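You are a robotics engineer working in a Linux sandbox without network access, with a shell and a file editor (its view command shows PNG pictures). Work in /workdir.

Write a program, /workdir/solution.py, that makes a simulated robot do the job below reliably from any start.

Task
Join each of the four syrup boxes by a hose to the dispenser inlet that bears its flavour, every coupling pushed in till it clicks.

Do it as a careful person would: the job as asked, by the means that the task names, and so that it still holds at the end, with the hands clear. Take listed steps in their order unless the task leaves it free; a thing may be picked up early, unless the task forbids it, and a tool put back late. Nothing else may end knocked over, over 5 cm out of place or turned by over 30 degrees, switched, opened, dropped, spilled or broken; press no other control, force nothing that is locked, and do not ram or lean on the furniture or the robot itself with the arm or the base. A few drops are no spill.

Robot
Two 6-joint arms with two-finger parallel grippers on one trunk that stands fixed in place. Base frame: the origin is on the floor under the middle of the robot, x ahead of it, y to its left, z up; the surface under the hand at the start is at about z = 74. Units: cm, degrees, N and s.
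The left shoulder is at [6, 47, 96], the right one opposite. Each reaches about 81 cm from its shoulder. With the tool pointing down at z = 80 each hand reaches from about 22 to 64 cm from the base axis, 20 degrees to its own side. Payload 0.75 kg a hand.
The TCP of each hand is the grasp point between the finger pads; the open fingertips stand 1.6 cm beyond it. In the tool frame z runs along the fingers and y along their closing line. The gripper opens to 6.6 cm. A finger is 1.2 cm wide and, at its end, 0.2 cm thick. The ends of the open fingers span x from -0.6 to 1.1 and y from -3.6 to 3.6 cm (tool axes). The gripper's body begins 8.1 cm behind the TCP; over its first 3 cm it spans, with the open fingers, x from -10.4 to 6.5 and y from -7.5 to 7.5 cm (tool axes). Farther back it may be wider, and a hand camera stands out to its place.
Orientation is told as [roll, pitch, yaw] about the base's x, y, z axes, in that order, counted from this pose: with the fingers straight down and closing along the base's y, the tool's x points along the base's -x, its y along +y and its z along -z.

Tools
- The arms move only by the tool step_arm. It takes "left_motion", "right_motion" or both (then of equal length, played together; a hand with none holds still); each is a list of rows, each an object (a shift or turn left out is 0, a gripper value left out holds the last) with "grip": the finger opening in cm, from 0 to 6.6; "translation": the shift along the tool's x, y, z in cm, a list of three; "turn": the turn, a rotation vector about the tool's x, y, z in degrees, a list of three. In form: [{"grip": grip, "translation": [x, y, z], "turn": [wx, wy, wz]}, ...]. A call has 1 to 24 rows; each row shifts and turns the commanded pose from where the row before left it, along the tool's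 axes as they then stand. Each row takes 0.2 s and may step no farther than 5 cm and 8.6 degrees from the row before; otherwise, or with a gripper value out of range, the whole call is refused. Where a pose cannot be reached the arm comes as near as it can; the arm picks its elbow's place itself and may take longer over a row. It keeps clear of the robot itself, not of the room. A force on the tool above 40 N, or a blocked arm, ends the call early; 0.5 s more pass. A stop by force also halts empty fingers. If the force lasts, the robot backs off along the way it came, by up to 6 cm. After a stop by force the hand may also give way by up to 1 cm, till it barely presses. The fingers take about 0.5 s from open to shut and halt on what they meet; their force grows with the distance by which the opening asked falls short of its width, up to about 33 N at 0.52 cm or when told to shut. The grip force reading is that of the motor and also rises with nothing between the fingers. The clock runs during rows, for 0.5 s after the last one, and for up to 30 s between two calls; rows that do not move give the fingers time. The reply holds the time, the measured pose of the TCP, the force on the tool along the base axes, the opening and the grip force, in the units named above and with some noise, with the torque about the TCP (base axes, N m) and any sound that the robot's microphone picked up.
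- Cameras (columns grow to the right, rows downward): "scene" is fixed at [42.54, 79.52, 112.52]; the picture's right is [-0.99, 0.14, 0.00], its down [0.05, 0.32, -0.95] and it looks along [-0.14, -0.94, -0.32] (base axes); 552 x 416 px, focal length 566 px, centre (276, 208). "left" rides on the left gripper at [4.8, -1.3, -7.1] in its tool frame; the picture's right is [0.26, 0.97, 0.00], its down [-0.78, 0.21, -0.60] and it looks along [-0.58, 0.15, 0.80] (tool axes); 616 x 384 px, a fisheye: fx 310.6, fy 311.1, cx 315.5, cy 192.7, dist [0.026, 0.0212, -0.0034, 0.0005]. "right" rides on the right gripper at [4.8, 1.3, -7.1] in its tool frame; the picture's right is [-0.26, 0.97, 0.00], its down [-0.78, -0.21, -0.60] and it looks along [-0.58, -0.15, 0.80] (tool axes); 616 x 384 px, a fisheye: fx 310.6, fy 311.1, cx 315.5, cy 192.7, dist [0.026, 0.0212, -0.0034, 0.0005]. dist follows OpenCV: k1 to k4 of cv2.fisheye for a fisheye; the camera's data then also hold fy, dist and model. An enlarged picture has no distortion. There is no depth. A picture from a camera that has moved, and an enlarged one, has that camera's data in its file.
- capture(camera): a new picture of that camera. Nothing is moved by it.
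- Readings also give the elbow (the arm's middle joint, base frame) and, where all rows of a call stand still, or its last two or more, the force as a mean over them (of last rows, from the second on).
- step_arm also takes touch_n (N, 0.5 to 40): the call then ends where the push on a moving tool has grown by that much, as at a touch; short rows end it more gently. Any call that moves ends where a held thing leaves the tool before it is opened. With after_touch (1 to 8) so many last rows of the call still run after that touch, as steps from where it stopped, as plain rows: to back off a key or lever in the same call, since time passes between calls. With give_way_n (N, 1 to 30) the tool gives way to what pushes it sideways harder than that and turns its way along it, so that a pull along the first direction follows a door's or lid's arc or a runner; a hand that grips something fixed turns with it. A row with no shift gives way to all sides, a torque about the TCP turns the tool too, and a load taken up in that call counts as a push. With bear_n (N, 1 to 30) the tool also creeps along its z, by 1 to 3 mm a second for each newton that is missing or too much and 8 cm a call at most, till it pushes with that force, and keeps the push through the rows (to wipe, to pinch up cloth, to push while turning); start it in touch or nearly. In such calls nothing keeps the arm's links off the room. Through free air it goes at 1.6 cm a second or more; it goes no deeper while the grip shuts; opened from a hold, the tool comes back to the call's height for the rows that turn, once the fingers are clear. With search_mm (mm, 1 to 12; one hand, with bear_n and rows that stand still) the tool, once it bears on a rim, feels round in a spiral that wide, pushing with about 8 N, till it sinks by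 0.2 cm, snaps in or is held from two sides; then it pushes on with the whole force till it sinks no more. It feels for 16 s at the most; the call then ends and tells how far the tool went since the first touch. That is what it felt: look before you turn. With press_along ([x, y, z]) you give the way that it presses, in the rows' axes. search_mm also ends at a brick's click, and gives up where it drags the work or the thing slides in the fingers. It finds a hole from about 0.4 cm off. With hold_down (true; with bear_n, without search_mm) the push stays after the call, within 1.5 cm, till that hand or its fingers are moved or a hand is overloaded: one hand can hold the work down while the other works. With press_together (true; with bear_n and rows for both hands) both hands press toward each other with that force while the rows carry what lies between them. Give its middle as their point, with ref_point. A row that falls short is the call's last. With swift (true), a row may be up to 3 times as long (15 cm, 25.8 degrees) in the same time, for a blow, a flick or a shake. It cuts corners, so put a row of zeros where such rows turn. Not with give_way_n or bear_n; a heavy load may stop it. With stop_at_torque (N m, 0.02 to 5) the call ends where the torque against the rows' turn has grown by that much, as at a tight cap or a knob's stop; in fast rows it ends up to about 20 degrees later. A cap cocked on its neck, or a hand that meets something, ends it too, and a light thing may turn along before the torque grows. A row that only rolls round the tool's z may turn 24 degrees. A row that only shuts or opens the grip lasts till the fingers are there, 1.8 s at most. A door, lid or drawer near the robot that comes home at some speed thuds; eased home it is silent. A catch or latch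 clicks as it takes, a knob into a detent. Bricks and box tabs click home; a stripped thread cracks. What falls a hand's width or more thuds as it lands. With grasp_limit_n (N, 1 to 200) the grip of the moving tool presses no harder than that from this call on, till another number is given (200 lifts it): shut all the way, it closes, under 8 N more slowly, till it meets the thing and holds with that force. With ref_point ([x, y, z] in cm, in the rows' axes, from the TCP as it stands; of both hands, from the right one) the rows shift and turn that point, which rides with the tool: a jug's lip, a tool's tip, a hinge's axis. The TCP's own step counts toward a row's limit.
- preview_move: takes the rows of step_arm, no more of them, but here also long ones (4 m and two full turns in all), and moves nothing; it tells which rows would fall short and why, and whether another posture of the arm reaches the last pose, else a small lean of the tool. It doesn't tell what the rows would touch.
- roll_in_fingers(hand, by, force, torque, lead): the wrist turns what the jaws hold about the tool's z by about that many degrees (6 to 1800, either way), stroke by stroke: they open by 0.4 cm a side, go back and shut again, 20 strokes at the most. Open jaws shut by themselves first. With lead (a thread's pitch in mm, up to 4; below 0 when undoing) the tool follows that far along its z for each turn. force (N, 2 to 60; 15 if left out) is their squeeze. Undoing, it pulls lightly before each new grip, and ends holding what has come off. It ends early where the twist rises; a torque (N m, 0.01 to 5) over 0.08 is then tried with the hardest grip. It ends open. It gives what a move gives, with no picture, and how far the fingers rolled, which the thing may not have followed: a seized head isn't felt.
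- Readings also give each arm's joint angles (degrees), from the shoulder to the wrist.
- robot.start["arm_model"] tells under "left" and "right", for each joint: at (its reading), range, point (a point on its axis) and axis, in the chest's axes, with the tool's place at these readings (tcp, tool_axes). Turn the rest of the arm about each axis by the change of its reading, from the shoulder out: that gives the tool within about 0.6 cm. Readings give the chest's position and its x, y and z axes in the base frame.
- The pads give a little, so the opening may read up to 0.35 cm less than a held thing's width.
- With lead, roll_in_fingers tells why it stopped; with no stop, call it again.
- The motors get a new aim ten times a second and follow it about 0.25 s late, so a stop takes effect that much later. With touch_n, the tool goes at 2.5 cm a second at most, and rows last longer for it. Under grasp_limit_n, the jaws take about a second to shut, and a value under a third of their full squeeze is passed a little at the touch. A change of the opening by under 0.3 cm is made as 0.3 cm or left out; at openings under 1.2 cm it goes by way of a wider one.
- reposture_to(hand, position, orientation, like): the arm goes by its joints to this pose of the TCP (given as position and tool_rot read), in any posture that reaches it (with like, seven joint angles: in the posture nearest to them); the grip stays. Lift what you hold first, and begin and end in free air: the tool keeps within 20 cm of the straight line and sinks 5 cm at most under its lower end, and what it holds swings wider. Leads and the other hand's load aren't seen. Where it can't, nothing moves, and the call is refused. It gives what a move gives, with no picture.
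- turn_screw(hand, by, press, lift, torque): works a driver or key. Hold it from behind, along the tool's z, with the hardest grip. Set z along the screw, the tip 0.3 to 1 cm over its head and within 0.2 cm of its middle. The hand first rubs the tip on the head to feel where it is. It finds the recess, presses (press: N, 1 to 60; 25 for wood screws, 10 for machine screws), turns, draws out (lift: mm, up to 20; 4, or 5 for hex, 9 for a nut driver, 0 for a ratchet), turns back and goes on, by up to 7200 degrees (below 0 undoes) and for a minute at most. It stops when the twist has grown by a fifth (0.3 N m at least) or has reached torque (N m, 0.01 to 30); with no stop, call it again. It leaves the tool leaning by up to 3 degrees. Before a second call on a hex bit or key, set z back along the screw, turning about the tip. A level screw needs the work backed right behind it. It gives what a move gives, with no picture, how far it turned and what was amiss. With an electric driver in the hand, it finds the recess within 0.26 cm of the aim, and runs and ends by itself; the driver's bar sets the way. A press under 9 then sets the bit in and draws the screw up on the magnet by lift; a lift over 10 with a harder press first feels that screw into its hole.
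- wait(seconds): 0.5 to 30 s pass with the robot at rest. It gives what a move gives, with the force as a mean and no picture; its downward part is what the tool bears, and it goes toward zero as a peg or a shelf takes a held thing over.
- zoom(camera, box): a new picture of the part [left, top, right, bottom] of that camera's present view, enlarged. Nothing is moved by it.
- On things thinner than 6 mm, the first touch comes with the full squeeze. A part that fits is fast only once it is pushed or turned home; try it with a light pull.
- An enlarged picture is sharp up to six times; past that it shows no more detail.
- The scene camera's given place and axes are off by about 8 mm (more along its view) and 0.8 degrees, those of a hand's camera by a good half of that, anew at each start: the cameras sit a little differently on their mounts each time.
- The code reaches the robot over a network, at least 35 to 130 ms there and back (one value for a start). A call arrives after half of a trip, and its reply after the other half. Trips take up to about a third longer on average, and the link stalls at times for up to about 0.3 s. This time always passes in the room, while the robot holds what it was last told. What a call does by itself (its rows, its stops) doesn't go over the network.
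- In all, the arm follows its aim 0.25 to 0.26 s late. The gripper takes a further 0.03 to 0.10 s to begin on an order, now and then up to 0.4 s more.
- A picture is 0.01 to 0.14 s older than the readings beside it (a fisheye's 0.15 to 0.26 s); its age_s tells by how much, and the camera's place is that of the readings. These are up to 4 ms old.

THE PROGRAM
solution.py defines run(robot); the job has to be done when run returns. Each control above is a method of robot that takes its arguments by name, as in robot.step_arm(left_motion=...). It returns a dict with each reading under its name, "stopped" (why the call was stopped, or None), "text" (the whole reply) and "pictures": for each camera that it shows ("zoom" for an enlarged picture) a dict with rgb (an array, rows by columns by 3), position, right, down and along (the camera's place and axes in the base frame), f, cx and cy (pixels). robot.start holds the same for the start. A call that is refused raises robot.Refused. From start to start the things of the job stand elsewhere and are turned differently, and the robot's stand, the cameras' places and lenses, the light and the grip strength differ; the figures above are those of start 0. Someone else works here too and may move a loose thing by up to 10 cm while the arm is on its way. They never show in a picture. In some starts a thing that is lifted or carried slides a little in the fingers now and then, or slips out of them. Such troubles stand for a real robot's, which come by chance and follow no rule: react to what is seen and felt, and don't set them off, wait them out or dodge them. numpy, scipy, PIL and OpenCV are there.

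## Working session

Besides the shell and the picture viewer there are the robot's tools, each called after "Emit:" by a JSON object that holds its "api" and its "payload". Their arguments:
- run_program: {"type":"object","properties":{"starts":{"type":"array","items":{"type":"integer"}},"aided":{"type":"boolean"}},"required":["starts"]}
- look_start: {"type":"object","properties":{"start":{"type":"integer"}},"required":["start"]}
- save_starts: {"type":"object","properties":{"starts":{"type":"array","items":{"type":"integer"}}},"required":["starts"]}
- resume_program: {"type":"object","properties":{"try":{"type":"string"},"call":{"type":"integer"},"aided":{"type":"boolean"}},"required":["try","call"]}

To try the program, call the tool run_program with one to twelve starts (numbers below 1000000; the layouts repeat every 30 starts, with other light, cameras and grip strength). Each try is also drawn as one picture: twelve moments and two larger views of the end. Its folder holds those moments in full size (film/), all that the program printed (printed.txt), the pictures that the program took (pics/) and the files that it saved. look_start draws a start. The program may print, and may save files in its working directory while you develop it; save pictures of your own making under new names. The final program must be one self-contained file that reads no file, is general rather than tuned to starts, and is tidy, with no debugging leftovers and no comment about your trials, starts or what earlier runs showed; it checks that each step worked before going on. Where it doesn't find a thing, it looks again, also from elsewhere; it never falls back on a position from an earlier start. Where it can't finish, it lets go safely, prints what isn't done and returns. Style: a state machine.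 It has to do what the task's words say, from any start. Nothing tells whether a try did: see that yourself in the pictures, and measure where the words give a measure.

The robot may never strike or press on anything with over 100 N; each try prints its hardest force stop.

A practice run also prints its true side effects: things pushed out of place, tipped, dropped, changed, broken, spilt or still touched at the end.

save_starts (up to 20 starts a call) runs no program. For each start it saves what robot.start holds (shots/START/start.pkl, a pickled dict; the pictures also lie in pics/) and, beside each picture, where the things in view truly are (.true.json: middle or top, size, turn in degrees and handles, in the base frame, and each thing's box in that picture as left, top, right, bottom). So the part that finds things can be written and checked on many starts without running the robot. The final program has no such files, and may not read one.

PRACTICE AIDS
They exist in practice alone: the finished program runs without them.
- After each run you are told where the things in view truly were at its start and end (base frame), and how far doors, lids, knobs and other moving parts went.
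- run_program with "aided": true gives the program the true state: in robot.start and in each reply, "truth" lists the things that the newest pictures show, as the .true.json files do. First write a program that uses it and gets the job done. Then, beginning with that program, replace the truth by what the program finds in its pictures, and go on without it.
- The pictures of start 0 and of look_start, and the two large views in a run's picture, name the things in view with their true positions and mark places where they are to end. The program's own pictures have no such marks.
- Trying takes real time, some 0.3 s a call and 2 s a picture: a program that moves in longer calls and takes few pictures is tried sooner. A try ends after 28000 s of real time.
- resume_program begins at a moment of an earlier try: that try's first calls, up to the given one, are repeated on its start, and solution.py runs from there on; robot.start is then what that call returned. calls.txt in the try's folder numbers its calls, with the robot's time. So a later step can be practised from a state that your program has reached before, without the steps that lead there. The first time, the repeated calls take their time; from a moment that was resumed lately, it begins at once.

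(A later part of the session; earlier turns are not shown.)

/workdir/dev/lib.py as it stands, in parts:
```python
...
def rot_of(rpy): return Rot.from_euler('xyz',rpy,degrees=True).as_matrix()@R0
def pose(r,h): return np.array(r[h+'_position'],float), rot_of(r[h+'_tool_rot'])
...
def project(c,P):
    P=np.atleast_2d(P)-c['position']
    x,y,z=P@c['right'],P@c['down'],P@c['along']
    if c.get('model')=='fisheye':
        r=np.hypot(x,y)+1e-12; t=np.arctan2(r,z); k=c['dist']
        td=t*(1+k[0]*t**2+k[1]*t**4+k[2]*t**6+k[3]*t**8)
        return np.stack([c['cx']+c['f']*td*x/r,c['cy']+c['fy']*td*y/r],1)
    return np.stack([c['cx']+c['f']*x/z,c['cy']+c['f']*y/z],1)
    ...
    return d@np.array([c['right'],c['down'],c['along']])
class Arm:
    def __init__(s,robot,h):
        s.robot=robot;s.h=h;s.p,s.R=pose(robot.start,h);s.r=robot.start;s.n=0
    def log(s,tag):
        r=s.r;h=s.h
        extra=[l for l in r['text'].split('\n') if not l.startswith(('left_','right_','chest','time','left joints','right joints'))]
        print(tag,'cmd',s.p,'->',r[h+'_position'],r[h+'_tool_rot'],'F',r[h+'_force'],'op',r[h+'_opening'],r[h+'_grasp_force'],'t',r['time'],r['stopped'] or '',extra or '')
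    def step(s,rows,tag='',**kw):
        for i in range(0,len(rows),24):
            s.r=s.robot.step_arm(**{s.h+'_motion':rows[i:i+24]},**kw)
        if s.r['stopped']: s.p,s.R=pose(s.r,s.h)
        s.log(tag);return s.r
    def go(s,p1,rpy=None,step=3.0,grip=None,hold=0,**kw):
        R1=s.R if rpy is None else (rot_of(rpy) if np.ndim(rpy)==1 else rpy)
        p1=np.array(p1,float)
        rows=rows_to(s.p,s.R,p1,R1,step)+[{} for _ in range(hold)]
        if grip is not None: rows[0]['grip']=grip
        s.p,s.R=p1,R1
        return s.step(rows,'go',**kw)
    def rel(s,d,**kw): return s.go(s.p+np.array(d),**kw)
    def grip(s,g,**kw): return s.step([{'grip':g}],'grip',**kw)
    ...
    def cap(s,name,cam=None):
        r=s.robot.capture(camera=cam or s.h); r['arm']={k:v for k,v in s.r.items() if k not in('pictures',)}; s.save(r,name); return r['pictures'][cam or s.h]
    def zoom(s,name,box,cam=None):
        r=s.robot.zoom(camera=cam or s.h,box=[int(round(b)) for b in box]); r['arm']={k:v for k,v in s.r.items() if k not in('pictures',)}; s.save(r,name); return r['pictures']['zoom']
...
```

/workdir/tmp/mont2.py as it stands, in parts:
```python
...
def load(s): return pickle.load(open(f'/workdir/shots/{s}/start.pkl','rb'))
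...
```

```bash
cd /workdir; cat > dev/show.py <<'E'
import sys,pickle,numpy as np,cv2
def img(p):
    if p.endswith('.pkl'):
        r=pickle.load(open(p,'rb')); return list(r['pictures'].values())[0]['rgb']
    return cv2.imread(p)[...,::-1]
def sheet(ims,cols,out,h=None,labels=None):
    if h: ims=[cv2.resize(i,(int(i.shape[1]*h/i.shape[0]),h),interpolation=cv2.INTER_AREA) for i in ims]
    H=max(i.shape[0] for i in ims);W=max(i.shape[1] for i in ims)
    rows=(len(ims)+cols-1)//cols
    o=np.zeros((rows*H,cols*W,3),np.uint8)
    for k,i in enumerate(ims):
        if i.ndim==2: i=np.dstack([i]*3)
        o[k//cols*H:k//cols*H+i.shape[0],k%cols*W:k%cols*W+i.shape[1]]=i
        if labels: cv2.putText(o,labels[k],(k%cols*W+3,k//cols*H+14),0,0.5,(255,255,0),1,cv2.LINE_AA)
    cv2.imwrite(out,o[...,::-1])
if __name__=='__main__':
    cols=int(sys.argv[1]);h=int(sys.argv[2]);fs=sys.argv[3:]
    sheet([img(f) for f in fs],cols,'/workdir/tmp/v.png',h or None,[f.split('/')[-1] for f in fs])
E
cd runs/005_start0; python3 ../../dev/show.py 3 0 a1.pkl b1.pkl b2.pkl c1.pkl d1.pkl d2.pkl e1.pkl e2.pkl e4.pkl
```

```text
(no output)
```

View /workdir/tmp/v.png

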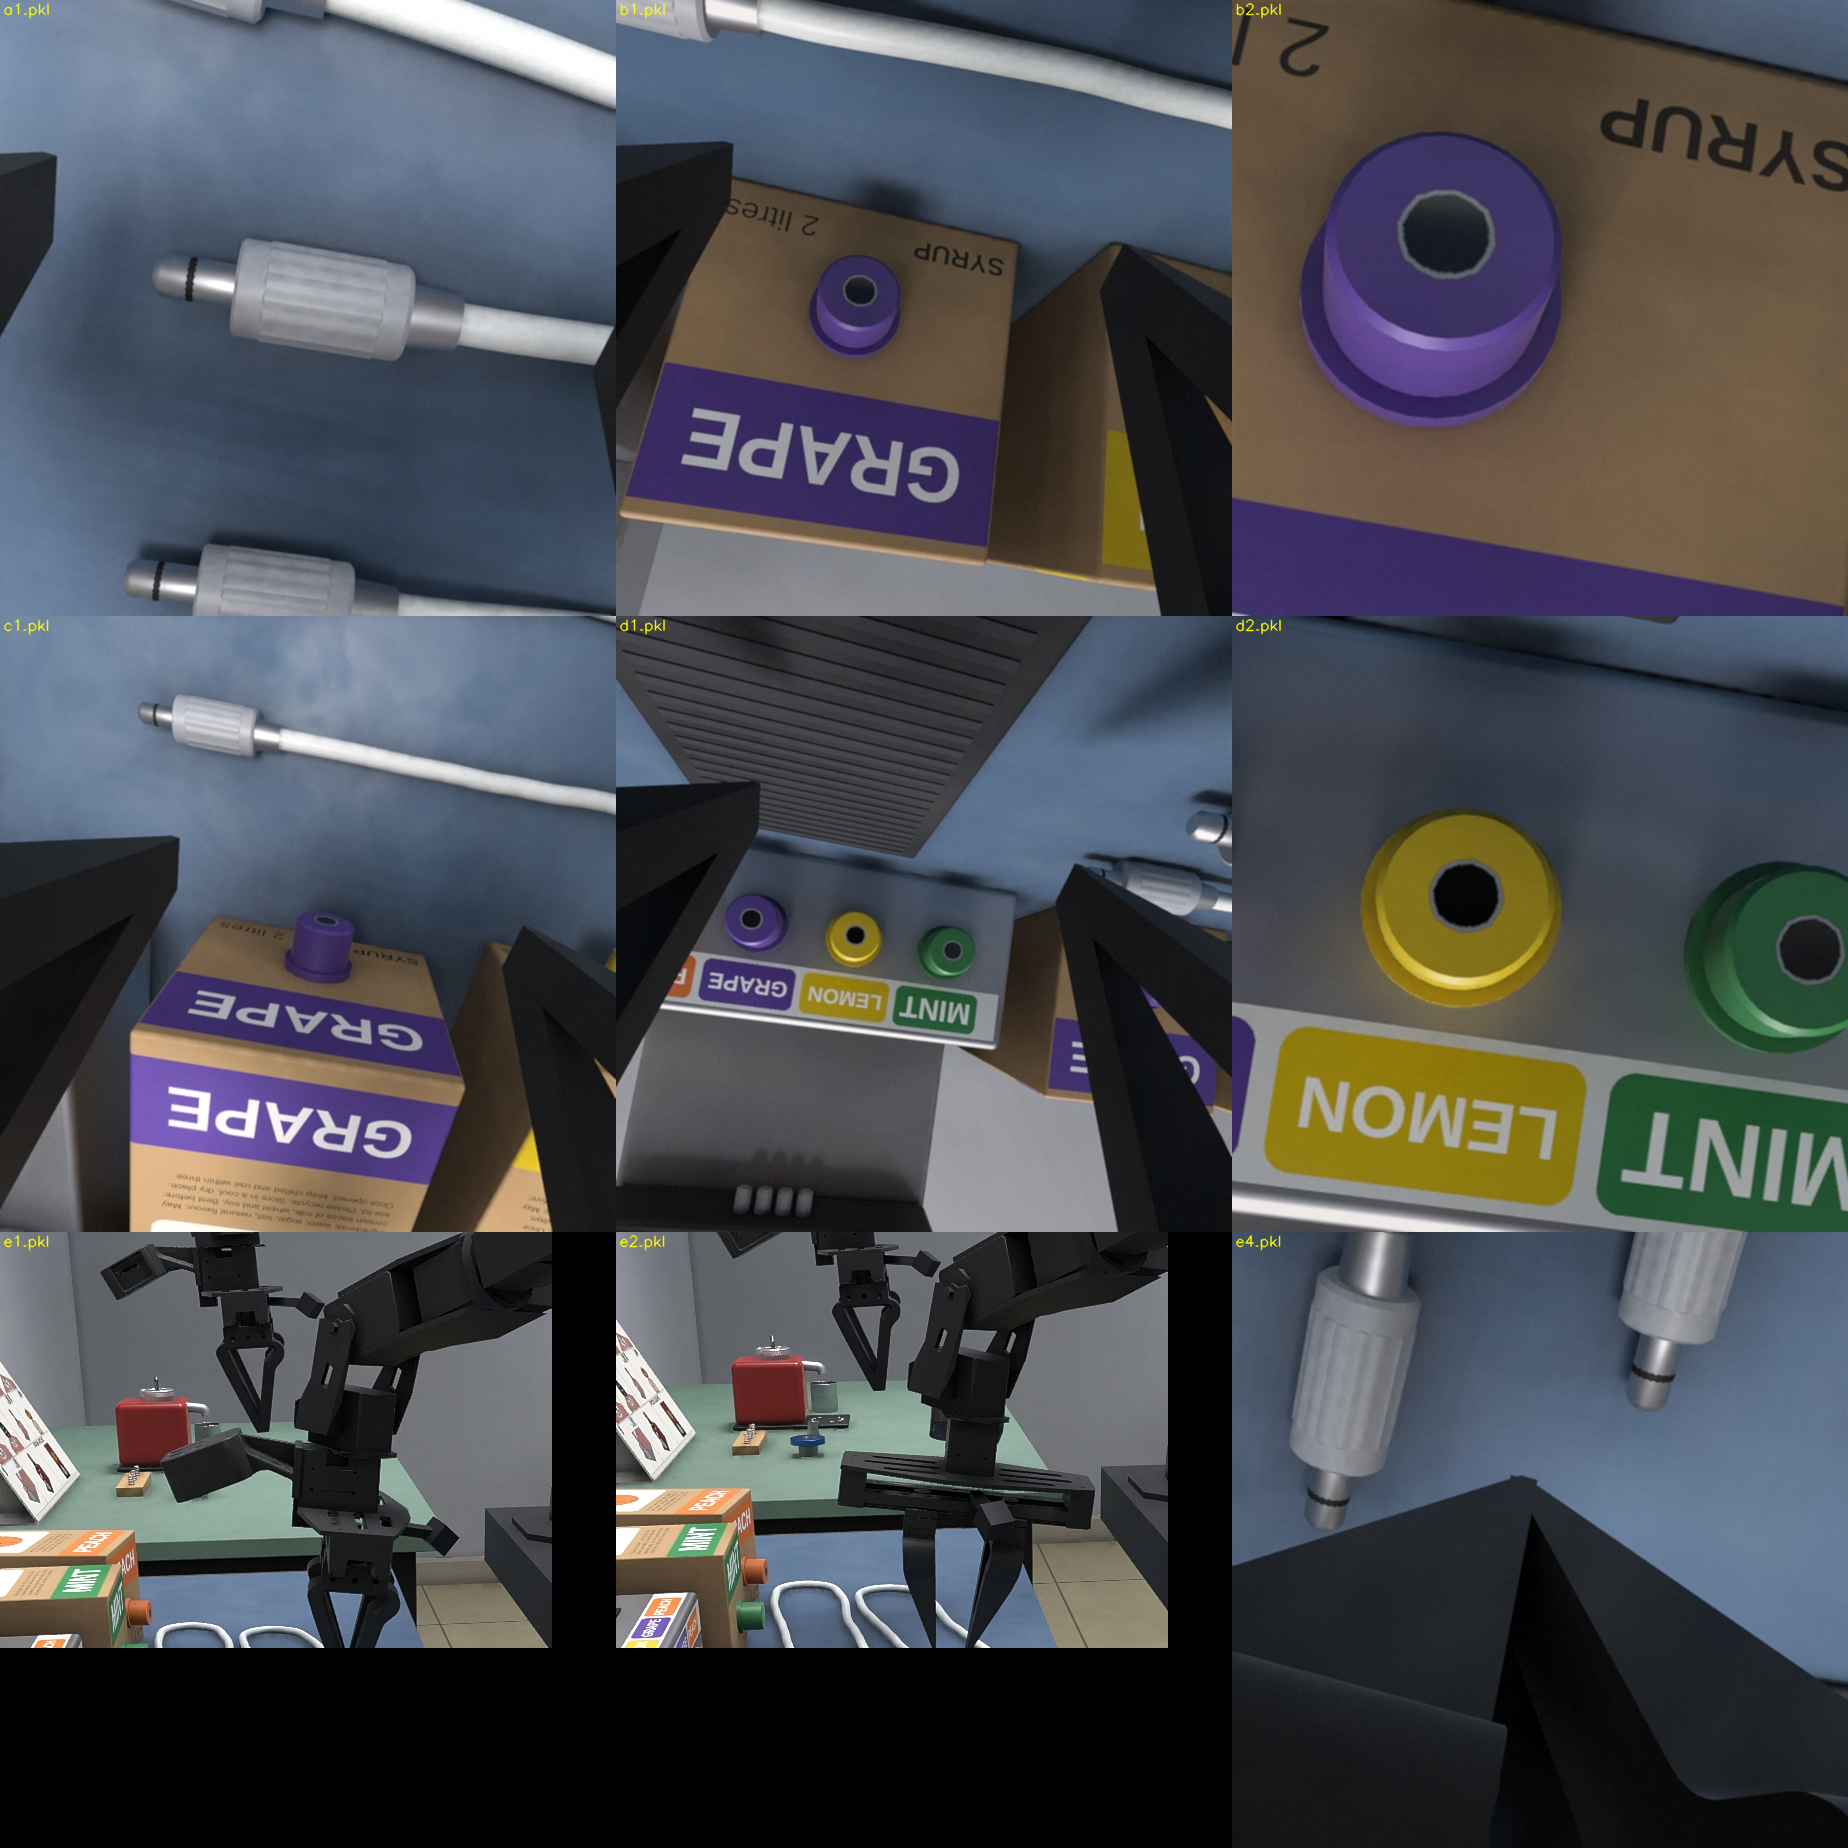

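```bash
cd /workdir; cat > dev/truecam.py <<'E'
import sys; sys.path.insert(0,'/workdir/dev')
from lib import *
import json
from scipy.optimize import least_squares
def corners(t):
    s=np.array(t['size'])/2
    g=np.array([[i,j,k] for i in(-1,1) for j in(-1,1) for k in(-1,1)])*s
    if t['tilt']>45:
        R=Rot.from_euler('xz',[t['tilt'],t['yaw']],degrees=True).as_matrix()
    else: R=Rot.from_euler('z',t['yaw'],degrees=True).as_matrix()
    return g@R.T+np.array(t['centre'])
def moved(c,x):
    R=Rot.from_rotvec(np.radians(x[3:6])).as_matrix()
    d=dict(c); d['position']=c['position']+x[:3]
    for k in('right','down','along'): d[k]=R@c[k]
    return d
def fit(c,things):
    th=[t for t in things if 'box' in t and 'size' in t and (t['tilt']==0)]
    th+=[t for t in things if 'box' in t and 'corners' not in t and t['tilt']>45 and t['tilt']==90]
    def res(x):
        d=moved(c,x);o=[]
        for t in th:
            uv=project(d,corners(t)); b=np.r_[uv.min(0),uv.max(0)]; tb=np.array(t['box'],float)
            if t['tilt']>45: o+=list((b[:2]+b[2:])/2-(tb[:2]+tb[2:])/2)
            else: o+=list(b-tb)
        return np.r_[o,x[:3]/3]
    r=least_squares(res,np.zeros(6),loss='soft_l1')
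    return r.x,np.median(np.abs(r.fun)),len(th),r.fun
if __name__=='__main__':
    for s in range(0,12):
        d=pickle.load(open(f'/workdir/shots/{s}/start.pkl','rb'))
        for cam in('scene','left','right'):
            c=d['pictures'][cam]; th=json.load(open(f'/workdir/shots/{s}/pics/000_{cam}.true.json'))['things']
            x,e,n,f=fit(c,th)
            out=''
            if cam!='scene':
                p,R=pose(d,cam); Rr=Rot.from_rotvec(np.radians(x[3:])).as_matrix()
                out=f"tcp err {c['position']+x[:3]+Rr@(p-c['position'])-p}"
            print(s,cam,x,round(e,2),n,out)
E
python3 dev/truecam.py
```

```text
0 scene [ 6.2   5.47  4.93  1.49  3.38 -1.85] 2.07 12 
0 left [-0.39  1.02  0.23 -1.28  0.1  -1.61] 1.76 11 tcp err [-0.37  0.72  0.2 ]
0 right [ 0.06 -0.36 -0.58  0.61  0.95 -1.31] 1.37 12 tcp err [-0.09 -0.38 -0.67]
1 scene [-0.29  0.15  5.67  0.69 -1.64 -2.68] 2.39 11 
1 left [-0.77 -0.35 -0.71  1.34 -4.53 -3.34] 1.27 11 tcp err [-0.15 -0.48 -0.29]
1 right [-1.05 -0.3  -0.3  -0.29 -2.66  1.8 ] 1.0 11 tcp err [-0.68 -0.18 -0.06]
2 scene [ 14.44 -19.67  22.62  -6.61   6.67   3.94] 6.14 10 
2 left [-2.34  0.56 -0.6  -4.22 -1.97  1.8 ] 0.99 10 tcp err [-2.13  0.19 -0.52]
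2 right [-0.91 -0.37 -1.25  0.49 -3.61 -1.94] 1.82 10 tcp err [-0.51 -0.48 -0.96]
3 scene [-3.91  8.98  3.91 -5.   -2.07  2.3 ] 3.05 10 
3 left [-0.64  0.28 -0.48  1.   -0.84 -0.84] 0.77 9 tcp err [-0.52  0.33 -0.38]
3 right [-1.12 -1.54 -0.31  1.38  1.55  1.84] 0.94 10 tcp err [-1.27 -1.22 -0.47]
4 scene [-2.64  0.66  0.56  0.54 -0.43  1.09] 0.76 12 
4 left [-1.22 -0.61 -1.29  3.17 -2.05  3.13] 2.56 12 tcp err [-1.06  0.04 -1.02]
4 right [-2.38 -0.73 -0.3  -0.5  -2.3   1.53] 1.67 9 tcp err [-2.06 -0.67 -0.09]
5 scene [ 8.73  5.92  7.83  2.76  6.58 -1.74] 2.61 12 
5 left [-0.44 -0.74  0.31 -0.09 -0.15  1.24] 0.52 12 tcp err [-0.46 -0.65  0.32]
5 right [-3.81 -1.92 -2.68  7.01 -6.29 -3.95] 2.73 12 tcp err [-3.11 -1.41 -2.26]
6 scene [-13.65   0.64   3.26  -1.    -8.73   1.27] 1.76 10 
6 left [-1.41  0.31 -1.41  1.18 -2.81 -3.55] 3.03 9 tcp err [-0.99  0.14 -1.14]
6 right [-1.5   0.35 -0.26  4.27 -1.51 -5.28] 1.55 10 tcp err [-1.42  0.44 -0.22]
7 scene [11.18 -8.59 13.76 -4.09  6.06  3.21] 3.84 12 
7 left [-0.45  1.3  -1.34 -0.65 -0.51  0.24] 1.89 12 tcp err [-0.4   1.24 -1.31]
7 right [-1.8   0.18  0.2   4.35 -2.88  1.59] 1.1 12 tcp err [-1.42  0.86  0.37]
8 scene [ 4.08 -8.49 12.49 -3.07  4.03  1.09] 2.77 12 
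8 left [-0.12 -0.18 -0.21  4.79 -0.9   1.12] 0.97 12 tcp err [-0.04  0.51  0.01]
8 right [ 0.6  -0.05 -0.55 -0.84  1.89  0.47] 0.78 12 tcp err [ 0.37 -0.12 -0.68]
9 scene [ 5.4   2.08 11.79  2.66  3.42 -0.24] 2.09 10 
9 left [ 0.55  0.47 -0.95  2.94 -1.24 -1.2 ] 1.53 10 tcp err [ 0.73  0.73 -0.77]
9 right [-0.97  0.07 -0.85  0.42 -2.91 -0.35] 1.15 10 tcp err [-0.62  0.09 -0.62]
10 scene [ 16.66 -12.78   6.98  -2.28  10.22   2.37] 7.06 12 
10 left [-5.5   0.96 -0.31 -1.88 -7.32 -1.25] 2.74 12 tcp err [-4.6   0.62  0.31]
10 right [-3.65 -0.88 -1.23  1.16 -6.04 -1.79] 2.72 11 tcp err [-2.95 -0.9  -0.73]
11 scene [  9.89 -19.45  21.12  -7.41   5.03   1.59] 6.48 12 
11 left [ 0.06 -2.59  1.7   1.47  2.63 -2.  ] 1.11 10 tcp err [-0.22 -2.56  1.52]
11 right [-1.02 -0.14 -1.06 -0.72 -1.54 -1.78] 1.58 11 tcp err [-0.88 -0.37 -0.91]
```

```bash
cd /workdir; cat > dev/truecam.py <<'E'
import sys; sys.path.insert(0,'/workdir/dev')
from lib import *
import json
from scipy.optimize import least_squares
G=np.array([[i,j,k] for i in(-1,1) for j in(-1,1) for k in(-1,1)],float)
def corners(t,g):
    L,zs,rs=g[:3]
    s=np.array(t['size'])/2
    if t['tilt']>45:
        R=Rot.from_euler('xz',[t['tilt'],t['yaw']],degrees=True).as_matrix(); P=G*s
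    else:
        R=Rot.from_euler('z',t['yaw'],degrees=True).as_matrix(); P=G*s
        if 'box' in t['name']:
            P=np.r_[G*[s[0],s[1]-L/2,s[2]]+[0,L/2,0.05], G*[rs,L/2,rs]+[0,-s[1]+L/2,zs-5.7]]
    return P@R.T+np.array(t['centre'])
def moved(c,x):
    R=Rot.from_rotvec(np.radians(x[3:6])).as_matrix()
    d=dict(c); d['position']=c['position']+x[:3]
    for k in('right','down','along'): d[k]=R@c[k]
    return d
def fit(c,things,g=(2.2,4.5,1.2),x0=None):
    th=[t for t in things if 'box' in t and 'size' in t and (t['tilt']==0) and 'disp' not in t['name']]
    th+=[t for t in things if 'box' in t and 'corners' not in t and t['tilt']>45 and t['tilt']==90]
    def res(x):
        d=moved(c,x);o=[]
        for t in th:
            uv=project(d,corners(t,g)); b=np.r_[uv.min(0),uv.max(0)]; tb=np.array(t['box'],float)
            if t['tilt']>45: o+=list((b[:2]+b[2:])/2-(tb[:2]+tb[2:])/2)
            else: o+=list(b-tb)
        return np.r_[o,x[:3]/3]
    r=least_squares(res,np.zeros(6) if x0 is None else x0,loss='cauchy')
    return r.x,np.median(np.abs(r.fun)),len(th),r.fun
if __name__=='__main__':
    for s in range(0,12):
        d=pickle.load(open(f'/workdir/shots/{s}/start.pkl','rb'))
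        for cam in('scene','left','right'):
            c=d['pictures'][cam]; th=json.load(open(f'/workdir/shots/{s}/pics/000_{cam}.true.json'))['things']
            x,e,n,f=fit(c,th)
            out=''
            if cam!='scene':
                p,R=pose(d,cam); Rr=Rot.from_rotvec(np.radians(x[3:])).as_matrix()
                out=f"tcp err {c['position']+x[:3]+Rr@(p-c['position'])-p}"
            print(s,cam,x,round(e,2),n,out)
            if s==4: print(np.round(f,1))
E
python3 dev/truecam.py
```

```text
0 scene [-0.08 -1.81 -0.74  0.12 -0.01  0.52] 0.31 12 
0 left [ 0.38  0.38  0.86 -0.03  1.46 -2.31] 0.54 11 tcp err [0.25 0.19 0.74]
0 right [ 0.16 -0.37 -0.72  0.73  0.69 -0.84] 0.87 12 tcp err [ 0.06 -0.34 -0.79]
1 scene [-0.18 -0.29  1.78  1.1  -1.09 -0.75] 0.42 10 
1 left [-0.72 -0.27 -0.71  1.22 -4.5  -3.39] 0.53 10 tcp err [-0.1  -0.42 -0.29]
1 right [-0.79 -0.19 -0.1  -0.5  -2.33  1.78] 0.38 10 tcp err [-0.46 -0.1   0.11]
2 scene [-0.44  0.5  -0.24 -0.34 -1.05 -0.3 ] 0.27 10 
2 left [-2.56  0.38 -0.8  -4.15 -2.33  1.97] 0.59 10 tcp err [-2.32  0.03 -0.69]
2 right [ 0.08 -0.1  -0.33 -0.39 -1.94 -1.58] 0.58 10 tcp err [ 0.28 -0.29 -0.16]
3 scene [-1.69  1.06 -1.86 -1.12 -0.33  0.05] 0.32 9 
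3 left [-0.48  0.13 -0.32  1.25 -0.58 -0.81] 0.32 8 tcp err [-0.39  0.22 -0.24]
3 right [-0.87 -1.3  -0.04  1.    1.98  1.75] 0.46 9 tcp err [-1.09 -1.03 -0.22]
4 scene [-2.32  0.47  0.41  0.61 -0.62  0.86] 0.46 11 
[ -0.4   0.1   0.6   1.4 -74.6  -0.7   0.4   1.1  -0.6  -0.6   0.5   0.6  -0.6  -0.5  -0.8  -0.5   0.3  -0.4   0.8  -0.4  -0.   -0.3  -0.2   0.7  -0.2   0.5   0.3   0.3  -0.8   0.2   0.1]
4 left [-0.02 -0.93 -0.69  3.9  -0.45  2.71] 0.54 11 tcp err [-0.05 -0.23 -0.53]
[ -0.    3.1  -0.1  -1.7   0.   -0.8  -0.4   0.9  40.9  28.8 -21.3 -19.6   4.6  -0.2   3.3  -0.4   0.4  -0.2  -0.6   0.5  -5.2  -7.6   1.6  -0.1   0.2   0.4  -0.5   0.6  -0.   -0.3  -0.2]
4 right [-2.22 -1.22 -0.2   0.28 -1.88  1.15] 0.74 8 tcp err [-1.96 -1.09 -0.05]
[-31.3 -65.9  30.2   0.3   1.5  10.2  -8.7  52.9   0.3  -0.1  -1.8  -0.8  -0.1   0.2   0.5   0.6  -0.1  -0.2  -0.9  -3.5  -0.7  -0.4  -0.1]
5 scene [ 0.59  0.39  0.39  0.39  0.94 -0.16] 0.31 11 
5 left [-0.34 -0.14 -0.05 -0.9  -0.09  1.19] 0.31 11 tcp err [-0.35 -0.16 -0.07]
5 right [-0.48  0.34  0.57  1.92  0.45 -4.59] 0.76 11 tcp err [-0.66  0.21  0.48]
6 scene [ 0.2   0.46 -0.66 -0.9  -0.43  0.51] 0.2 9 
6 left [ 1.48  0.38 -0.    0.66  1.61 -1.89] 0.68 8 tcp err [ 1.32  0.31 -0.12]
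6 right [ 0.06  0.6   0.42  3.36  0.74 -4.92] 0.49 9 tcp err [-0.14  0.63  0.29]
7 scene [-0.44 -0.08 -0.31  0.49 -0.47  0.46] 0.33 12 
7 left [ 1.38  0.42 -0.12  1.3   2.54 -0.18] 0.66 12 tcp err [ 1.06  0.57 -0.3 ]
7 right [-0.76  0.95  0.97  3.03 -1.29  1.84] 0.32 12 tcp err [-0.56  1.49  1.02]
8 scene [-0.38 -0.73 -0.1   0.37 -0.1  -0.21] 0.28 11 
8 left [ 0.06  0.24 -0.33  4.21 -0.75  1.03] 0.37 11 tcp err [ 0.12  0.84 -0.14]
8 right [ 0.72 -0.02 -0.46 -0.9   2.04  0.46] 0.5 11 tcp err [ 0.47 -0.1  -0.61]
9 scene [-0.59  0.77  0.98 -0.58 -0.85  0.68] 0.26 9 
9 left [ 0.8   0.33 -0.71  3.14 -0.88 -0.93] 0.49 9 tcp err [ 0.93  0.64 -0.55]
9 right [-1.   -0.08 -1.    0.67 -3.14 -0.32] 0.4 9 tcp err [-0.61 -0.03 -0.75]
10 scene [ 0.07  1.31  0.17 -0.1   0.07  0.36] 0.26 11 
10 left [-0.39  0.15  0.86 -0.3   1.52 -1.31] 0.63 11 tcp err [-0.55  0.01  0.73]
10 right [-0.91  0.39  0.31 -1.36 -2.19 -1.02] 0.63 10 tcp err [-0.66  0.13  0.53]
11 scene [-0.83  0.02 -0.08 -1.32 -0.18 -0.38] 0.26 11 
11 left [-0.27  1.11  0.52 -3.14  1.53 -3.08] 0.37 9 tcp err [-0.4   0.47  0.34]
11 right [ 0.07  0.31  0.03 -2.02  0.34 -1.3 ] 0.64 10 tcp err [-0.01 -0.05  0.06]
```

```bash
cd /workdir; cat > solution.py <<'E'
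import sys; sys.path.insert(0,'/workdir/dev')
from lib import *
def run(robot):
    rng=np.random.default_rng(1)
    A={h:Arm(robot,h) for h in('left','right')}
    for h,sg in(('left',1),('right',-1)): A[h].go([30,sg*38,100],[0,0,0],step=4.5)
    for h,sg in(('left',1),('right',-1)):
        a=A[h];k=0
        while k<26:
            p=np.array([rng.uniform(28,46),sg*rng.uniform(-4,34),rng.uniform(84,96)])
            yaw=sg*(-90 if k>=13 else 0)+rng.uniform(-25,25)
            if k>=13: p[1]=sg*rng.uniform(8,30);p[0]=rng.uniform(28,44)
            R=rot_of([rng.uniform(-10,10),rng.uniform(-30,0),yaw])
            W=p-20*R[:,2]
            if np.linalg.norm(W-[6,47*sg,96])>58: continue
            a.go(p,R,step=4.5,hold=1); a.cap(f'{h}{k:02d}'); k+=1
        a.go([30,sg*38,100],[0,0,0],step=4.5)
E
```

```text
(no output)
```

Emit:
{"api": "run_program", "payload": {"starts": [3,15,11], "aided": true}}

```text
start 3: the program ran to its end; ended at 107 s after 108 calls; force stops 0; side effects: none; picture: runs/006_start3/film.png
truly, at the start (base frame, cm): syrup hose middle [31.1, 27.1, 75.0]; hose coupling middle [29.2, 11.9, 75.0], turned -171.0 degrees; hose coupling middle [35.4, 11.8, 74.9], turned -166.0 degrees; syrup hose middle [38.1, 25.9, 75.4]; hose coupling middle [49.8, 15.9, 74.9], turned 44.0 degrees; hose coupling middle [53.1, 20.9, 75.0], turned 53.0 degrees; syrup hose middle [46.1, -28.8, 74.5]; hose coupling middle [33.9, -18.2, 74.9], turned -144.0 degrees; hose coupling middle [39.0, -14.3, 74.9], turned -143.0 degrees; syrup hose middle [52.0, -28.3, 77.9]; hose coupling middle [45.8, -14.8, 74.9], turned 15.0 degrees; hose coupling middle [52.0, -13.1, 74.9], turned 13.0 degrees; drip mat middle [44.1, -3.4, 74.2],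 turned -88.0 degrees; grape syrup box middle [66.3, 14.1, 79.7], turned -90.0 degrees; mint syrup box middle [67.1, -23.7, 79.7], turned -89.0 degrees; syrup dispenser middle [67.9, -5.0, 89.0], turned -90.0 degrees
truly, at the end (base frame, cm): syrup hose middle [31.1, 27.1, 75.0]; hose coupling middle [29.2, 11.9, 75.0], turned -171.0 degrees; hose coupling middle [35.4, 11.8, 74.9], turned -166.0 degrees; syrup hose middle [38.1, 25.9, 75.4]; hose coupling middle [49.8, 15.9, 74.9], turned 44.0 degrees; hose coupling middle [53.1, 20.9, 75.0], turned 53.0 degrees; syrup hose middle [46.1, -28.8, 74.5]; hose coupling middle [33.9, -18.2, 74.9], turned -144.0 degrees; hose coupling middle [39.0, -14.3, 74.9], turned -143.0 degrees; syrup hose middle [52.0, -28.3, 77.9]; hose coupling middle [45.8, -14.8, 74.9], turned 15.0 degrees; hose coupling middle [52.0, -13.1, 74.9], turned 13.0 degrees; lemon syrup box middle [65.1, 32.6, 79.7], turned -72.0 degrees; peach syrup box middle [65.3, -40.5, 79.7], turned -96.0 degrees
1] -> [31.15, -16.57, 89.46] [8.8, -6.2, 23.0] F [-5.5, -3.0, 0.2] op 6.6 0.0 t 66.6  
go cmd [ 40.09 -28.11  95.27] -> [39.66, -28.06, 95.24] [-7.7, -19.0, -23.4] F [-5.3, -4.5, -0.8] op 6.6 0.0 t 69.1  
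go cmd [ 29.68 -18.78  87.12] -> [29.9, -18.5, 87.55] [-3.3, -27.5, -12.5] F [1.1, 2.2, 1.2] op 6.6 0.1 t 70.8  
go cmd [ 41.34 -20.73  91.28] -> [41.07, -20.91, 91.34] [-1.3, -9.6, -23.5] F [-5.7, -4.6, -1.4] op 6.6 0.0 t 72.3  
go cmd [ 30.81 -10.65  84.24] -> [30.72, -10.86, 84.3] [-6.0, -17.8, -20.8] F [-3.4, -7.6, -0.1] op 6.6 0.0 t 74.1  
go cmd [ 36.34 -29.61  87.8 ] -> [36.38, -29.36, 87.72] [6.7, -28.1, -24.1] F [4.0, 4.8, -2.3] op 6.6 0.0 t 76.0  
go cmd [ 29.67 -32.6   93.04] -> [29.79, -32.71, 92.95] [-7.3, -18.3, -8.6] F [1.6, 2.3, -2.9] op 6.6 0.1 t 77.5  
go cmd [ 34.11 -29.23  89.03] -> [33.65, -29.31, 89.12] [8.6, -11.2, -21.2] F [-5.6, -3.4, -0.5] op 6.6 0.0 t 79.1  
go cmd [ 37.86 -21.9   89.59] -> [37.73, -22.31, 89.63] [-9.1, -5.9, 68.8] F [-5.1, -4.4, -0.6] op 6.6 0.0 t 82.6  
go cmd [ 28.38 -11.6   92.04] -> [28.47, -12.01, 92.04] [-8.9, -0.6, 99.1] F [-4.2, -6.1, -1.4] op 6.6 0.1 t 84.5  
go cmd [30.66 -9.44 88.19] -> [30.77, -9.46, 88.61] [-4.9, -13.2, 102.5] F [-0.9, -1.2, 2.1] op 6.6 0.0 t 85.8  
go cmd [ 35.33 -29.27  89.09] -> [35.4, -29.25, 89.05] [6.7, -28.5, 93.8] F [4.9, 1.3, -1.0] op 6.6 0.2 t 87.7  
go cmd [ 43.15 -16.78  91.44] -> [42.93, -17.04, 91.52] [2.9, -12.4, 77.6] F [-5.8, -4.5, -0.8] op 6.6 0.1 t 89.6  
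go cmd [ 28.04 -29.64  86.54] -> [28.13, -29.39, 86.58] [-2.9, -28.7, 72.3] F [5.1, 3.2, -0.7] op 6.6 0.0 t 91.5  
go cmd [ 37.22 -13.98  84.82] -> [37.19, -14.42, 85.02] [6.0, -22.1, 69.2] F [-5.2, -5.2, 0.6] op 6.6 0.1 t 93.4  
go cmd [ 41.3  -25.74  92.95] -> [40.85, -25.76, 92.21] [-5.3, -10.3, 71.3] F [0.4, 0.5, -4.0] op 6.6 0.0 t 95.1  
go cmd [ 36.66 -18.54  89.93] -> [36.52, -18.95, 89.97] [-5.5, -6.7, 90.5] F [-5.9, -4.2, 0.2] op 6.6 0.0 t 96.6  
go cmd [ 35.76 -11.84  90.18] -> [35.74, -12.31, 90.2] [-2.6, -11.1, 80.6] F [-4.9, -6.3, -0.1] op 6.6 0.0 t 97.9  
go cmd [ 41.   -26.21  94.  ] -> [40.72, -26.39, 93.24] [9.3, -9.0, 67.4] F [0.3, 0.8, -3.6] op 6.6 0.0 t 99.6  
go cmd [ 38.81 -16.39  89.27] -> [39.12, -16.41, 89.82] [-6.5, -19.8, 96.4] F [2.0, 0.6, 2.7] op 6.6 0.0 t 101.5  
go cmd [ 41.33 -23.21  85.47] -> [40.95, -23.16, 85.58] [-2.8, -2.1, 113.1] F [-6.2, -3.6, 0.1] op 6.6 0.0 t 103.2  
go cmd [ 30. -38. 100.] -> [30.11, -37.77, 100.0] [0.4, -0.5, 0.6] F [5.1, 1.9, 1.0] op 6.6 0.0 t 107.3

start 15: the program ran to its end; ended at 101 s after 108 calls; force stops 0; side effects: none; picture: runs/006_start15/film.png
truly, at the start (base frame, cm): syrup hose middle [34.8, 23.8, 74.5]; hose coupling middle [31.9, 7.9, 74.9], turned 180.0 degrees; hose coupling middle [38.3, 8.0, 74.9], turned 178.0 degrees; syrup hose middle [45.0, 23.1, 74.5]; hose coupling middle [43.7, 7.0, 74.9], turned -174.0 degrees; hose coupling middle [50.1, 7.8, 74.9], turned -176.0 degrees; syrup hose middle [31.4, -32.5, 74.5]; hose coupling middle [32.8, -16.4, 74.9], turned -16.0 degrees; hose coupling middle [39.0, -18.2, 74.9], turned -16.0 degrees; syrup hose middle [41.5, -31.5, 74.5]; hose coupling middle [44.1, -15.6, 74.9], turned 158.0 degrees; hose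 coupling middle [50.1, -17.9, 74.9], turned 157.0 degrees; drip mat middle [42.4, -4.9, 74.2], turned -93.0 degrees; mint syrup box middle [67.0, -24.8, 79.7], turned -93.0 degrees; peach syrup box middle [67.9, -38.5, 79.7], turned -90.0 degrees; syrup dispenser middle [67.9, -5.0, 89.0], turned -90.0 degrees
truly, at the end (base frame, cm): syrup hose middle [34.8, 23.8, 74.5]; hose coupling middle [31.9, 7.9, 74.9], turned 180.0 degrees; hose coupling middle [38.3, 8.0, 74.9], turned 178.0 degrees; syrup hose middle [45.0, 23.1, 74.5]; hose coupling middle [43.7, 7.0, 74.9], turned -174.0 degrees; hose coupling middle [50.1, 7.8, 74.9], turned -176.0 degrees; syrup hose middle [31.4, -32.5, 74.5]; hose coupling middle [32.8, -16.4, 74.9], turned -16.0 degrees; hose coupling middle [39.0, -18.2, 74.9], turned -16.0 degrees; syrup hose middle [41.5, -31.5, 74.5]; hose coupling middle [44.1, -15.6, 74.9], turned 158.0 degrees; hose coupling middle [50.1, -17.9, 74.9], turned 157.0 degrees; drip mat middle [42.4, -4.9, 74.2], turned -93.0 degrees; peach syrup box middle [67.9, -38.5, 79.7], turned -90.0 degrees; mint syrup box middle [67.0, -24.8, 79.7], turned -93.0 degrees
6.53, 89.47] [8.7, -6.4, 23.2] F [-4.6, -4.4, 0.6] op 6.59 0.2 t 62.4  
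go cmd [ 40.09 -28.11  95.27] -> [39.77, -28.11, 95.3] [-7.5, -19.1, -23.4] F [-4.5, -4.4, -1.0] op 6.59 0.0 t 64.8  
go cmd [ 29.68 -18.78  87.12] -> [29.93, -18.65, 87.58] [-3.5, -27.8, -12.5] F [1.3, 0.7, 3.1] op 6.59 0.1 t 66.4  
go cmd [ 41.34 -20.73  91.28] -> [40.93, -20.95, 91.51] [-1.3, -9.8, -23.5] F [-5.7, -4.5, 0.1] op 6.59 0.1 t 67.8  
go cmd [ 30.81 -10.65  84.24] -> [30.75, -10.93, 84.36] [-5.6, -17.8, -20.9] F [-3.3, -5.7, 2.2] op 6.59 0.0 t 69.5  
go cmd [ 36.34 -29.61  87.8 ] -> [36.53, -29.39, 87.6] [6.8, -28.1, -24.3] F [3.9, 5.6, -2.4] op 6.59 0.1 t 71.2  
go cmd [ 29.67 -32.6   93.04] -> [29.64, -32.71, 92.74] [-7.9, -18.3, -8.6] F [0.2, -0.5, -3.8] op 6.59 0.0 t 72.7  
go cmd [ 34.11 -29.23  89.03] -> [33.81, -29.25, 89.21] [8.6, -11.5, -20.8] F [-4.3, -2.2, -0.9] op 6.59 0.0 t 74.1  
go cmd [ 37.86 -21.9   89.59] -> [37.86, -22.24, 89.63] [-9.6, -5.8, 69.1] F [-4.1, -3.4, 0.3] op 6.59 0.0 t 77.5  
go cmd [ 28.38 -11.6   92.04] -> [28.39, -12.03, 91.9] [-9.2, -0.7, 99.3] F [-3.2, -6.0, -0.8] op 6.59 0.1 t 79.3  
go cmd [30.66 -9.44 88.19] -> [30.93, -9.48, 88.55] [-5.4, -13.4, 102.9] F [0.7, 0.4, 2.4] op 6.59 0.0 t 80.5  
go cmd [ 35.33 -29.27  89.09] -> [35.35, -29.04, 89.02] [6.5, -28.4, 93.9] F [4.9, 2.1, -1.1] op 6.59 0.1 t 82.3  
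go cmd [ 43.15 -16.78  91.44] -> [42.96, -16.89, 91.67] [2.8, -12.4, 77.6] F [-5.6, -4.7, -0.3] op 6.59 0.1 t 83.9  
go cmd [ 28.04 -29.64  86.54] -> [28.22, -29.33, 86.64] [-2.9, -28.5, 72.5] F [4.3, 3.4, -1.0] op 6.59 0.1 t 85.7  
go cmd [ 37.22 -13.98  84.82] -> [37.23, -14.37, 84.78] [5.6, -22.1, 69.0] F [-4.5, -3.9, 0.8] op 6.59 0.1 t 87.5  
go cmd [ 41.3  -25.74  92.95] -> [41.06, -25.89, 92.31] [-5.9, -10.4, 71.4] F [-0.4, 0.2, -3.5] op 6.59 0.0 t 89.1  
go cmd [ 36.66 -18.54  89.93] -> [36.7, -18.98, 89.98] [-6.1, -6.7, 90.7] F [-4.1, -4.1, -0.5] op 6.59 0.1 t 90.5  
go cmd [ 35.76 -11.84  90.18] -> [35.95, -12.3, 89.99] [-2.9, -10.9, 80.7] F [-5.4, -5.3, 0.5] op 6.59 0.1 t 91.9  
go cmd [ 41.   -26.21  94.  ] -> [40.81, -26.28, 93.27] [9.1, -9.5, 67.5] F [2.4, 1.0, -3.7] op 6.59 0.1 t 93.5  
go cmd [ 38.81 -16.39  89.27] -> [39.07, -16.6, 89.84] [-6.6, -19.6, 96.3] F [1.0, 0.2, 3.2] op 6.59 0.2 t 95.3  
go cmd [ 41.33 -23.21  85.47] -> [41.08, -23.34, 85.63] [-3.1, -1.7, 113.1] F [-6.0, -2.9, 1.0] op 6.59 0.0 t 96.9  
go cmd [ 30. -38. 100.] -> [30.07, -37.82, 99.96] [0.2, -0.2, 0.6] F [3.6, 1.2, 0.1] op 6.59 0.2 t 100.9

start 11: the program ran to its end; ended at 112 s after 108 calls; force stops 0; side effects: none; picture: runs/006_start11/film.png
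truly, at the start (base frame, cm): syrup hose middle [31.9, 36.7, 74.5]; hose coupling middle [33.8, 20.7, 74.9], turned -162.0 degrees; hose coupling middle [39.9, 22.6, 74.9], turned -163.0 degrees; syrup hose middle [50.4, 32.3, 74.5]; hose coupling middle [45.3, 16.9, 74.9], turned 172.0 degrees; hose coupling middle [51.7, 16.2, 74.9], turned 170.0 degrees; syrup hose middle [35.5, -24.2, 74.5]; hose coupling middle [31.9, -8.5, 74.9], turned -179.0 degrees; hose coupling middle [38.3, -8.3, 74.9], turned 180.0 degrees; syrup hose middle [52.2, -21.4, 74.5]; hose coupling middle [46.1, -6.9, 74.9], turned -162.0 degrees; hose coupling middle [52.1, -4.9, 74.9], turned -163.0 degrees; drip mat middle [44.7, 5.5, 74.2], turned -88.0 degrees; mint syrup box middle [67.9, -15.0, 79.7], turned -90.0 degrees; peach syrup box middle [66.4, -29.7, 79.7], turned -94.0 degrees; syrup dispenser middle [67.9, 5.0, 89.0], turned -90.0 degrees
truly, at the end (base frame, cm): syrup hose middle [31.9, 36.7, 74.5]; hose coupling middle [33.8, 20.7, 74.9], turned -162.0 degrees; hose coupling middle [39.9, 22.6, 74.9], turned -163.0 degrees; syrup hose middle [50.4, 32.3, 74.5]; hose coupling middle [45.3, 16.9, 74.9], turned 172.0 degrees; hose coupling middle [51.7, 16.2, 74.9], turned 170.0 degrees; syrup hose middle [35.5, -24.2, 74.5]; hose coupling middle [31.9, -8.5, 74.9], turned -179.0 degrees; hose coupling middle [38.3, -8.3, 74.9], turned 180.0 degrees; syrup hose middle [52.2, -21.4, 74.5]; hose coupling middle [46.1, -6.9, 74.9], turned -162.0 degrees; hose coupling middle [52.1, -4.9, 74.9], turned -163.0 degrees; lemon syrup box middle [66.5, 39.1, 79.7], turned -90.0 degrees; peach syrup box middle [66.4, -29.7, 79.7], turned -94.0 degrees; drip mat middle [44.7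, 5.5, 74.2], turned -88.0 degrees; grape syrup box middle [66.6, 25.1, 79.7], turned -88.0 degrees
65, 89.49] [8.9, -6.5, 23.0] F [-4.0, -3.0, -1.1] op 6.59 0.0 t 69.0  
go cmd [ 40.09 -28.11  95.27] -> [39.68, -28.01, 95.2] [-7.4, -18.9, -23.5] F [-3.4, -3.2, 0.4] op 6.59 0.1 t 71.6  
go cmd [ 29.68 -18.78  87.12] -> [29.5, -18.6, 87.7] [-3.2, -27.6, -12.6] F [1.0, 0.2, 3.1] op 6.59 0.1 t 73.4  
go cmd [ 41.34 -20.73  91.28] -> [41.34, -20.86, 91.41] [-1.0, -9.6, -23.7] F [-3.7, -5.0, -1.3] op 6.59 0.0 t 75.0  
go cmd [ 30.81 -10.65  84.24] -> [30.8, -10.65, 84.36] [-5.7, -17.7, -20.7] F [-3.1, -6.8, 0.6] op 6.59 0.1 t 76.8  
go cmd [ 36.34 -29.61  87.8 ] -> [36.27, -29.46, 87.71] [6.6, -28.2, -24.3] F [4.6, 3.6, -2.3] op 6.59 0.0 t 79.0  
go cmd [ 29.67 -32.6   93.04] -> [29.66, -32.56, 93.0] [-6.6, -18.8, -8.6] F [4.6, 3.7, -1.3] op 6.59 0.0 t 80.6  
go cmd [ 34.11 -29.23  89.03] -> [33.75, -29.35, 89.26] [8.8, -11.2, -20.7] F [-3.3, -2.0, -0.1] op 6.59 0.0 t 82.2  
go cmd [ 37.86 -21.9   89.59] -> [37.71, -22.22, 89.92] [-9.4, -6.3, 69.1] F [-4.6, -3.4, 0.3] op 6.59 0.0 t 85.8  
go cmd [ 28.38 -11.6   92.04] -> [28.4, -12.11, 91.87] [-9.1, -0.8, 99.1] F [-2.9, -5.7, -0.6] op 6.59 0.0 t 87.8  
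go cmd [30.66 -9.44 88.19] -> [30.77, -9.69, 88.22] [-4.6, -13.3, 103.0] F [-4.1, -3.1, 1.2] op 6.59 0.0 t 89.2  
go cmd [ 35.33 -29.27  89.09] -> [35.51, -28.92, 88.92] [6.5, -28.7, 93.9] F [5.0, 1.8, -1.2] op 6.59 0.1 t 91.2  
go cmd [ 43.15 -16.78  91.44] -> [43.12, -16.86, 91.73] [3.0, -12.9, 77.9] F [-5.7, -4.0, -1.8] op 6.59 0.0 t 93.0  
go cmd [ 28.04 -29.64  86.54] -> [28.02, -29.48, 86.6] [-3.0, -28.6, 72.2] F [4.2, 3.0, 0.0] op 6.59 0.1 t 95.0  
go cmd [ 37.22 -13.98  84.82] -> [37.05, -14.21, 85.07] [5.9, -22.4, 69.4] F [-4.8, -3.9, 1.3] op 6.59 0.1 t 97.0  
go cmd [ 41.3  -25.74  92.95] -> [41.1, -26.0, 92.08] [-5.5, -10.8, 71.4] F [-0.6, 0.6, -3.4] op 6.59 0.1 t 98.8  
go cmd [ 36.66 -18.54  89.93] -> [36.47, -19.01, 89.84] [-5.9, -6.8, 90.7] F [-4.9, -3.5, 0.7] op 6.59 0.1 t 100.4  
go cmd [ 35.76 -11.84  90.18] -> [35.84, -12.2, 90.01] [-2.9, -11.2, 80.5] F [-3.8, -5.0, -0.6] op 6.59 0.0 t 101.8  
go cmd [ 41.   -26.21  94.  ] -> [40.64, -26.47, 93.03] [9.1, -9.5, 67.5] F [1.5, 0.9, -3.1] op 6.59 0.1 t 103.5  
go cmd [ 38.81 -16.39  89.27] -> [39.08, -16.57, 89.65] [-6.5, -19.6, 96.7] F [-0.3, 0.3, 2.7] op 6.59 0.0 t 105.6  
go cmd [ 41.33 -23.21  85.47] -> [41.24, -23.16, 85.68] [-3.2, -2.0, 113.1] F [-5.4, -2.7, 0.1] op 6.59 0.0 t 107.4  
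go cmd [ 30. -38. 100.] -> [29.99, -37.87, 100.0] [0.4, -0.3, 0.8] F [3.9, 2.1, 1.5] op 6.59 0.0 t 111.6
```

```bash
cd /workdir; ls runs
```

```text
002_start1
004_start0
005_start0
006_start11
006_start15
006_start3
```

```bash
cd /workdir; cat > dev/errs.py <<'E'
from truecam import *
import glob
out={}
for run in ('006_start3','006_start15','006_start11'):
  for h in('left','right'):
    D=[]
    for f in sorted(glob.glob(f'/workdir/runs/{run}/{h}*.pkl')):
        r=pickle.load(open(f,'rb')); c=r['pictures'][h]
        th=[t for t in r['truth'] if 'box' in t and t['box'][0]>-30 and t['box'][1]>-30 and t['box'][2]<646 and t['box'][3]<414]
        x,e,n,fu=fit(c,th)
        if n<4: continue
        p,R=pose(r['arm'],h); Rr=Rot.from_rotvec(np.radians(x[3:])).as_matrix()
        te=c['position']+x[:3]+Rr@(p-c['position'])-p
        D.append((np.array(r['arm'][h+'_joint angles']),p,R,x,te,n,e,np.array(r['arm'][h+'_force'])))
        if run=='006_start15' and h=='left' or run=='006_start3' and h=='right': print(f[-11:-4],n,round(e,1),p.round(0),np.round(r['arm'][h+'_tool_rot']),'base',x[3:].round(1),'tool',(R.T@x[3:]).round(1),'tcp',te.round(1),(R.T@te).round(1))
    out[run,h]=D
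pickle.dump(out,open('/workdir/tmp/errs.pkl','wb'))
E
cd dev; python3 errs.py
```

```text
(no output)
```

```bash
cd /workdir; python3 -c "
import pickle
r=pickle.load(open('runs/006_start3/left03.pkl','rb')); print(r.keys()); print(r['truth'][:3]); print(r['text'], r['taken'])"; ls runs/006_start3/pics | head -12
```

```text
dict_keys(['stopped', 'text', 'taken', 'truth', 'pictures', 'arm'])
[{'name': 'syrup hose', 'centre': [31.1, 27.1, 75.0], 'corners': [[28.0, 37.7, 74.8], [29.7, 14.5, 74.8], [34.7, 14.3, 74.9], [32.2, 38.2, 74.4]], 'top_z': 76.0}, {'name': 'hose coupling', 'centre': [29.2, 11.9, 75.0], 'size': [1.8, 1.8, 5.7], 'yaw': -171.0, 'tilt': 94, 'foot_top_z': [73.7, 76.3]}, {'name': 'hose coupling', 'centre': [35.4, 11.8, 74.9], 'size': [1.8, 1.8, 5.7], 'yaw': -166.0, 'tilt': 90, 'foot_top_z': [73.8, 75.9]}]
taken 
000_left.json
000_left.png
000_right.json
000_right.png
000_scene.json
000_scene.png
005_left.json
005_left.png
007_left.json
007_left.png
009_left.json
009_left.png
```

```bash
cd /workdir; python3 - <<'E'
s=open('dev/lib.py').read()
s=s.replace("        print(tag,'cmd'","        log(tag,'cmd'").replace("class Arm:","def log(*a):\n    with open('log.txt','a') as f: print(*a,file=f)\nclass Arm:")
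s=s.replace("if s.r['stopped']: s.p","if s.r['stopped'] or 'out of reach' in s.r['text']: s.p")
open('dev/lib.py','w').write(s)
E
cat > solution.py <<'E'
import sys; sys.path.insert(0,'/workdir/dev')
from lib import *
def run(robot):
    L=Arm(robot,'left')
    L.go([49.8,9.5,88],[0,-20,-90],grip=3.5)
    L.go([49.8,9.3,78.5],[0,-20,-90],hold=1)
    L.cap('a0'); L.zoom('a1',[200,0,420,220])
    L.go([49.8,9.3,73.5],touch_n=6,step=1)
    L.cap('a2')
    L.grip(0); L.cap('a3'); L.zoom('a4',[200,0,420,220])
    L.rel([0,0,5],hold=1); L.zoom('a5',[200,0,420,220])
    L.go([48,15,80],[0,-20,0],hold=1); L.zoom('a6',[200,20,420,240]); L.cap('a7','scene')
    L.go([52,15,78.7],hold=1); L.zoom('a8',[200,20,420,240]); L.zoom('a9',[40,230,220,370],'scene')
E
```

```text
(no output)
```

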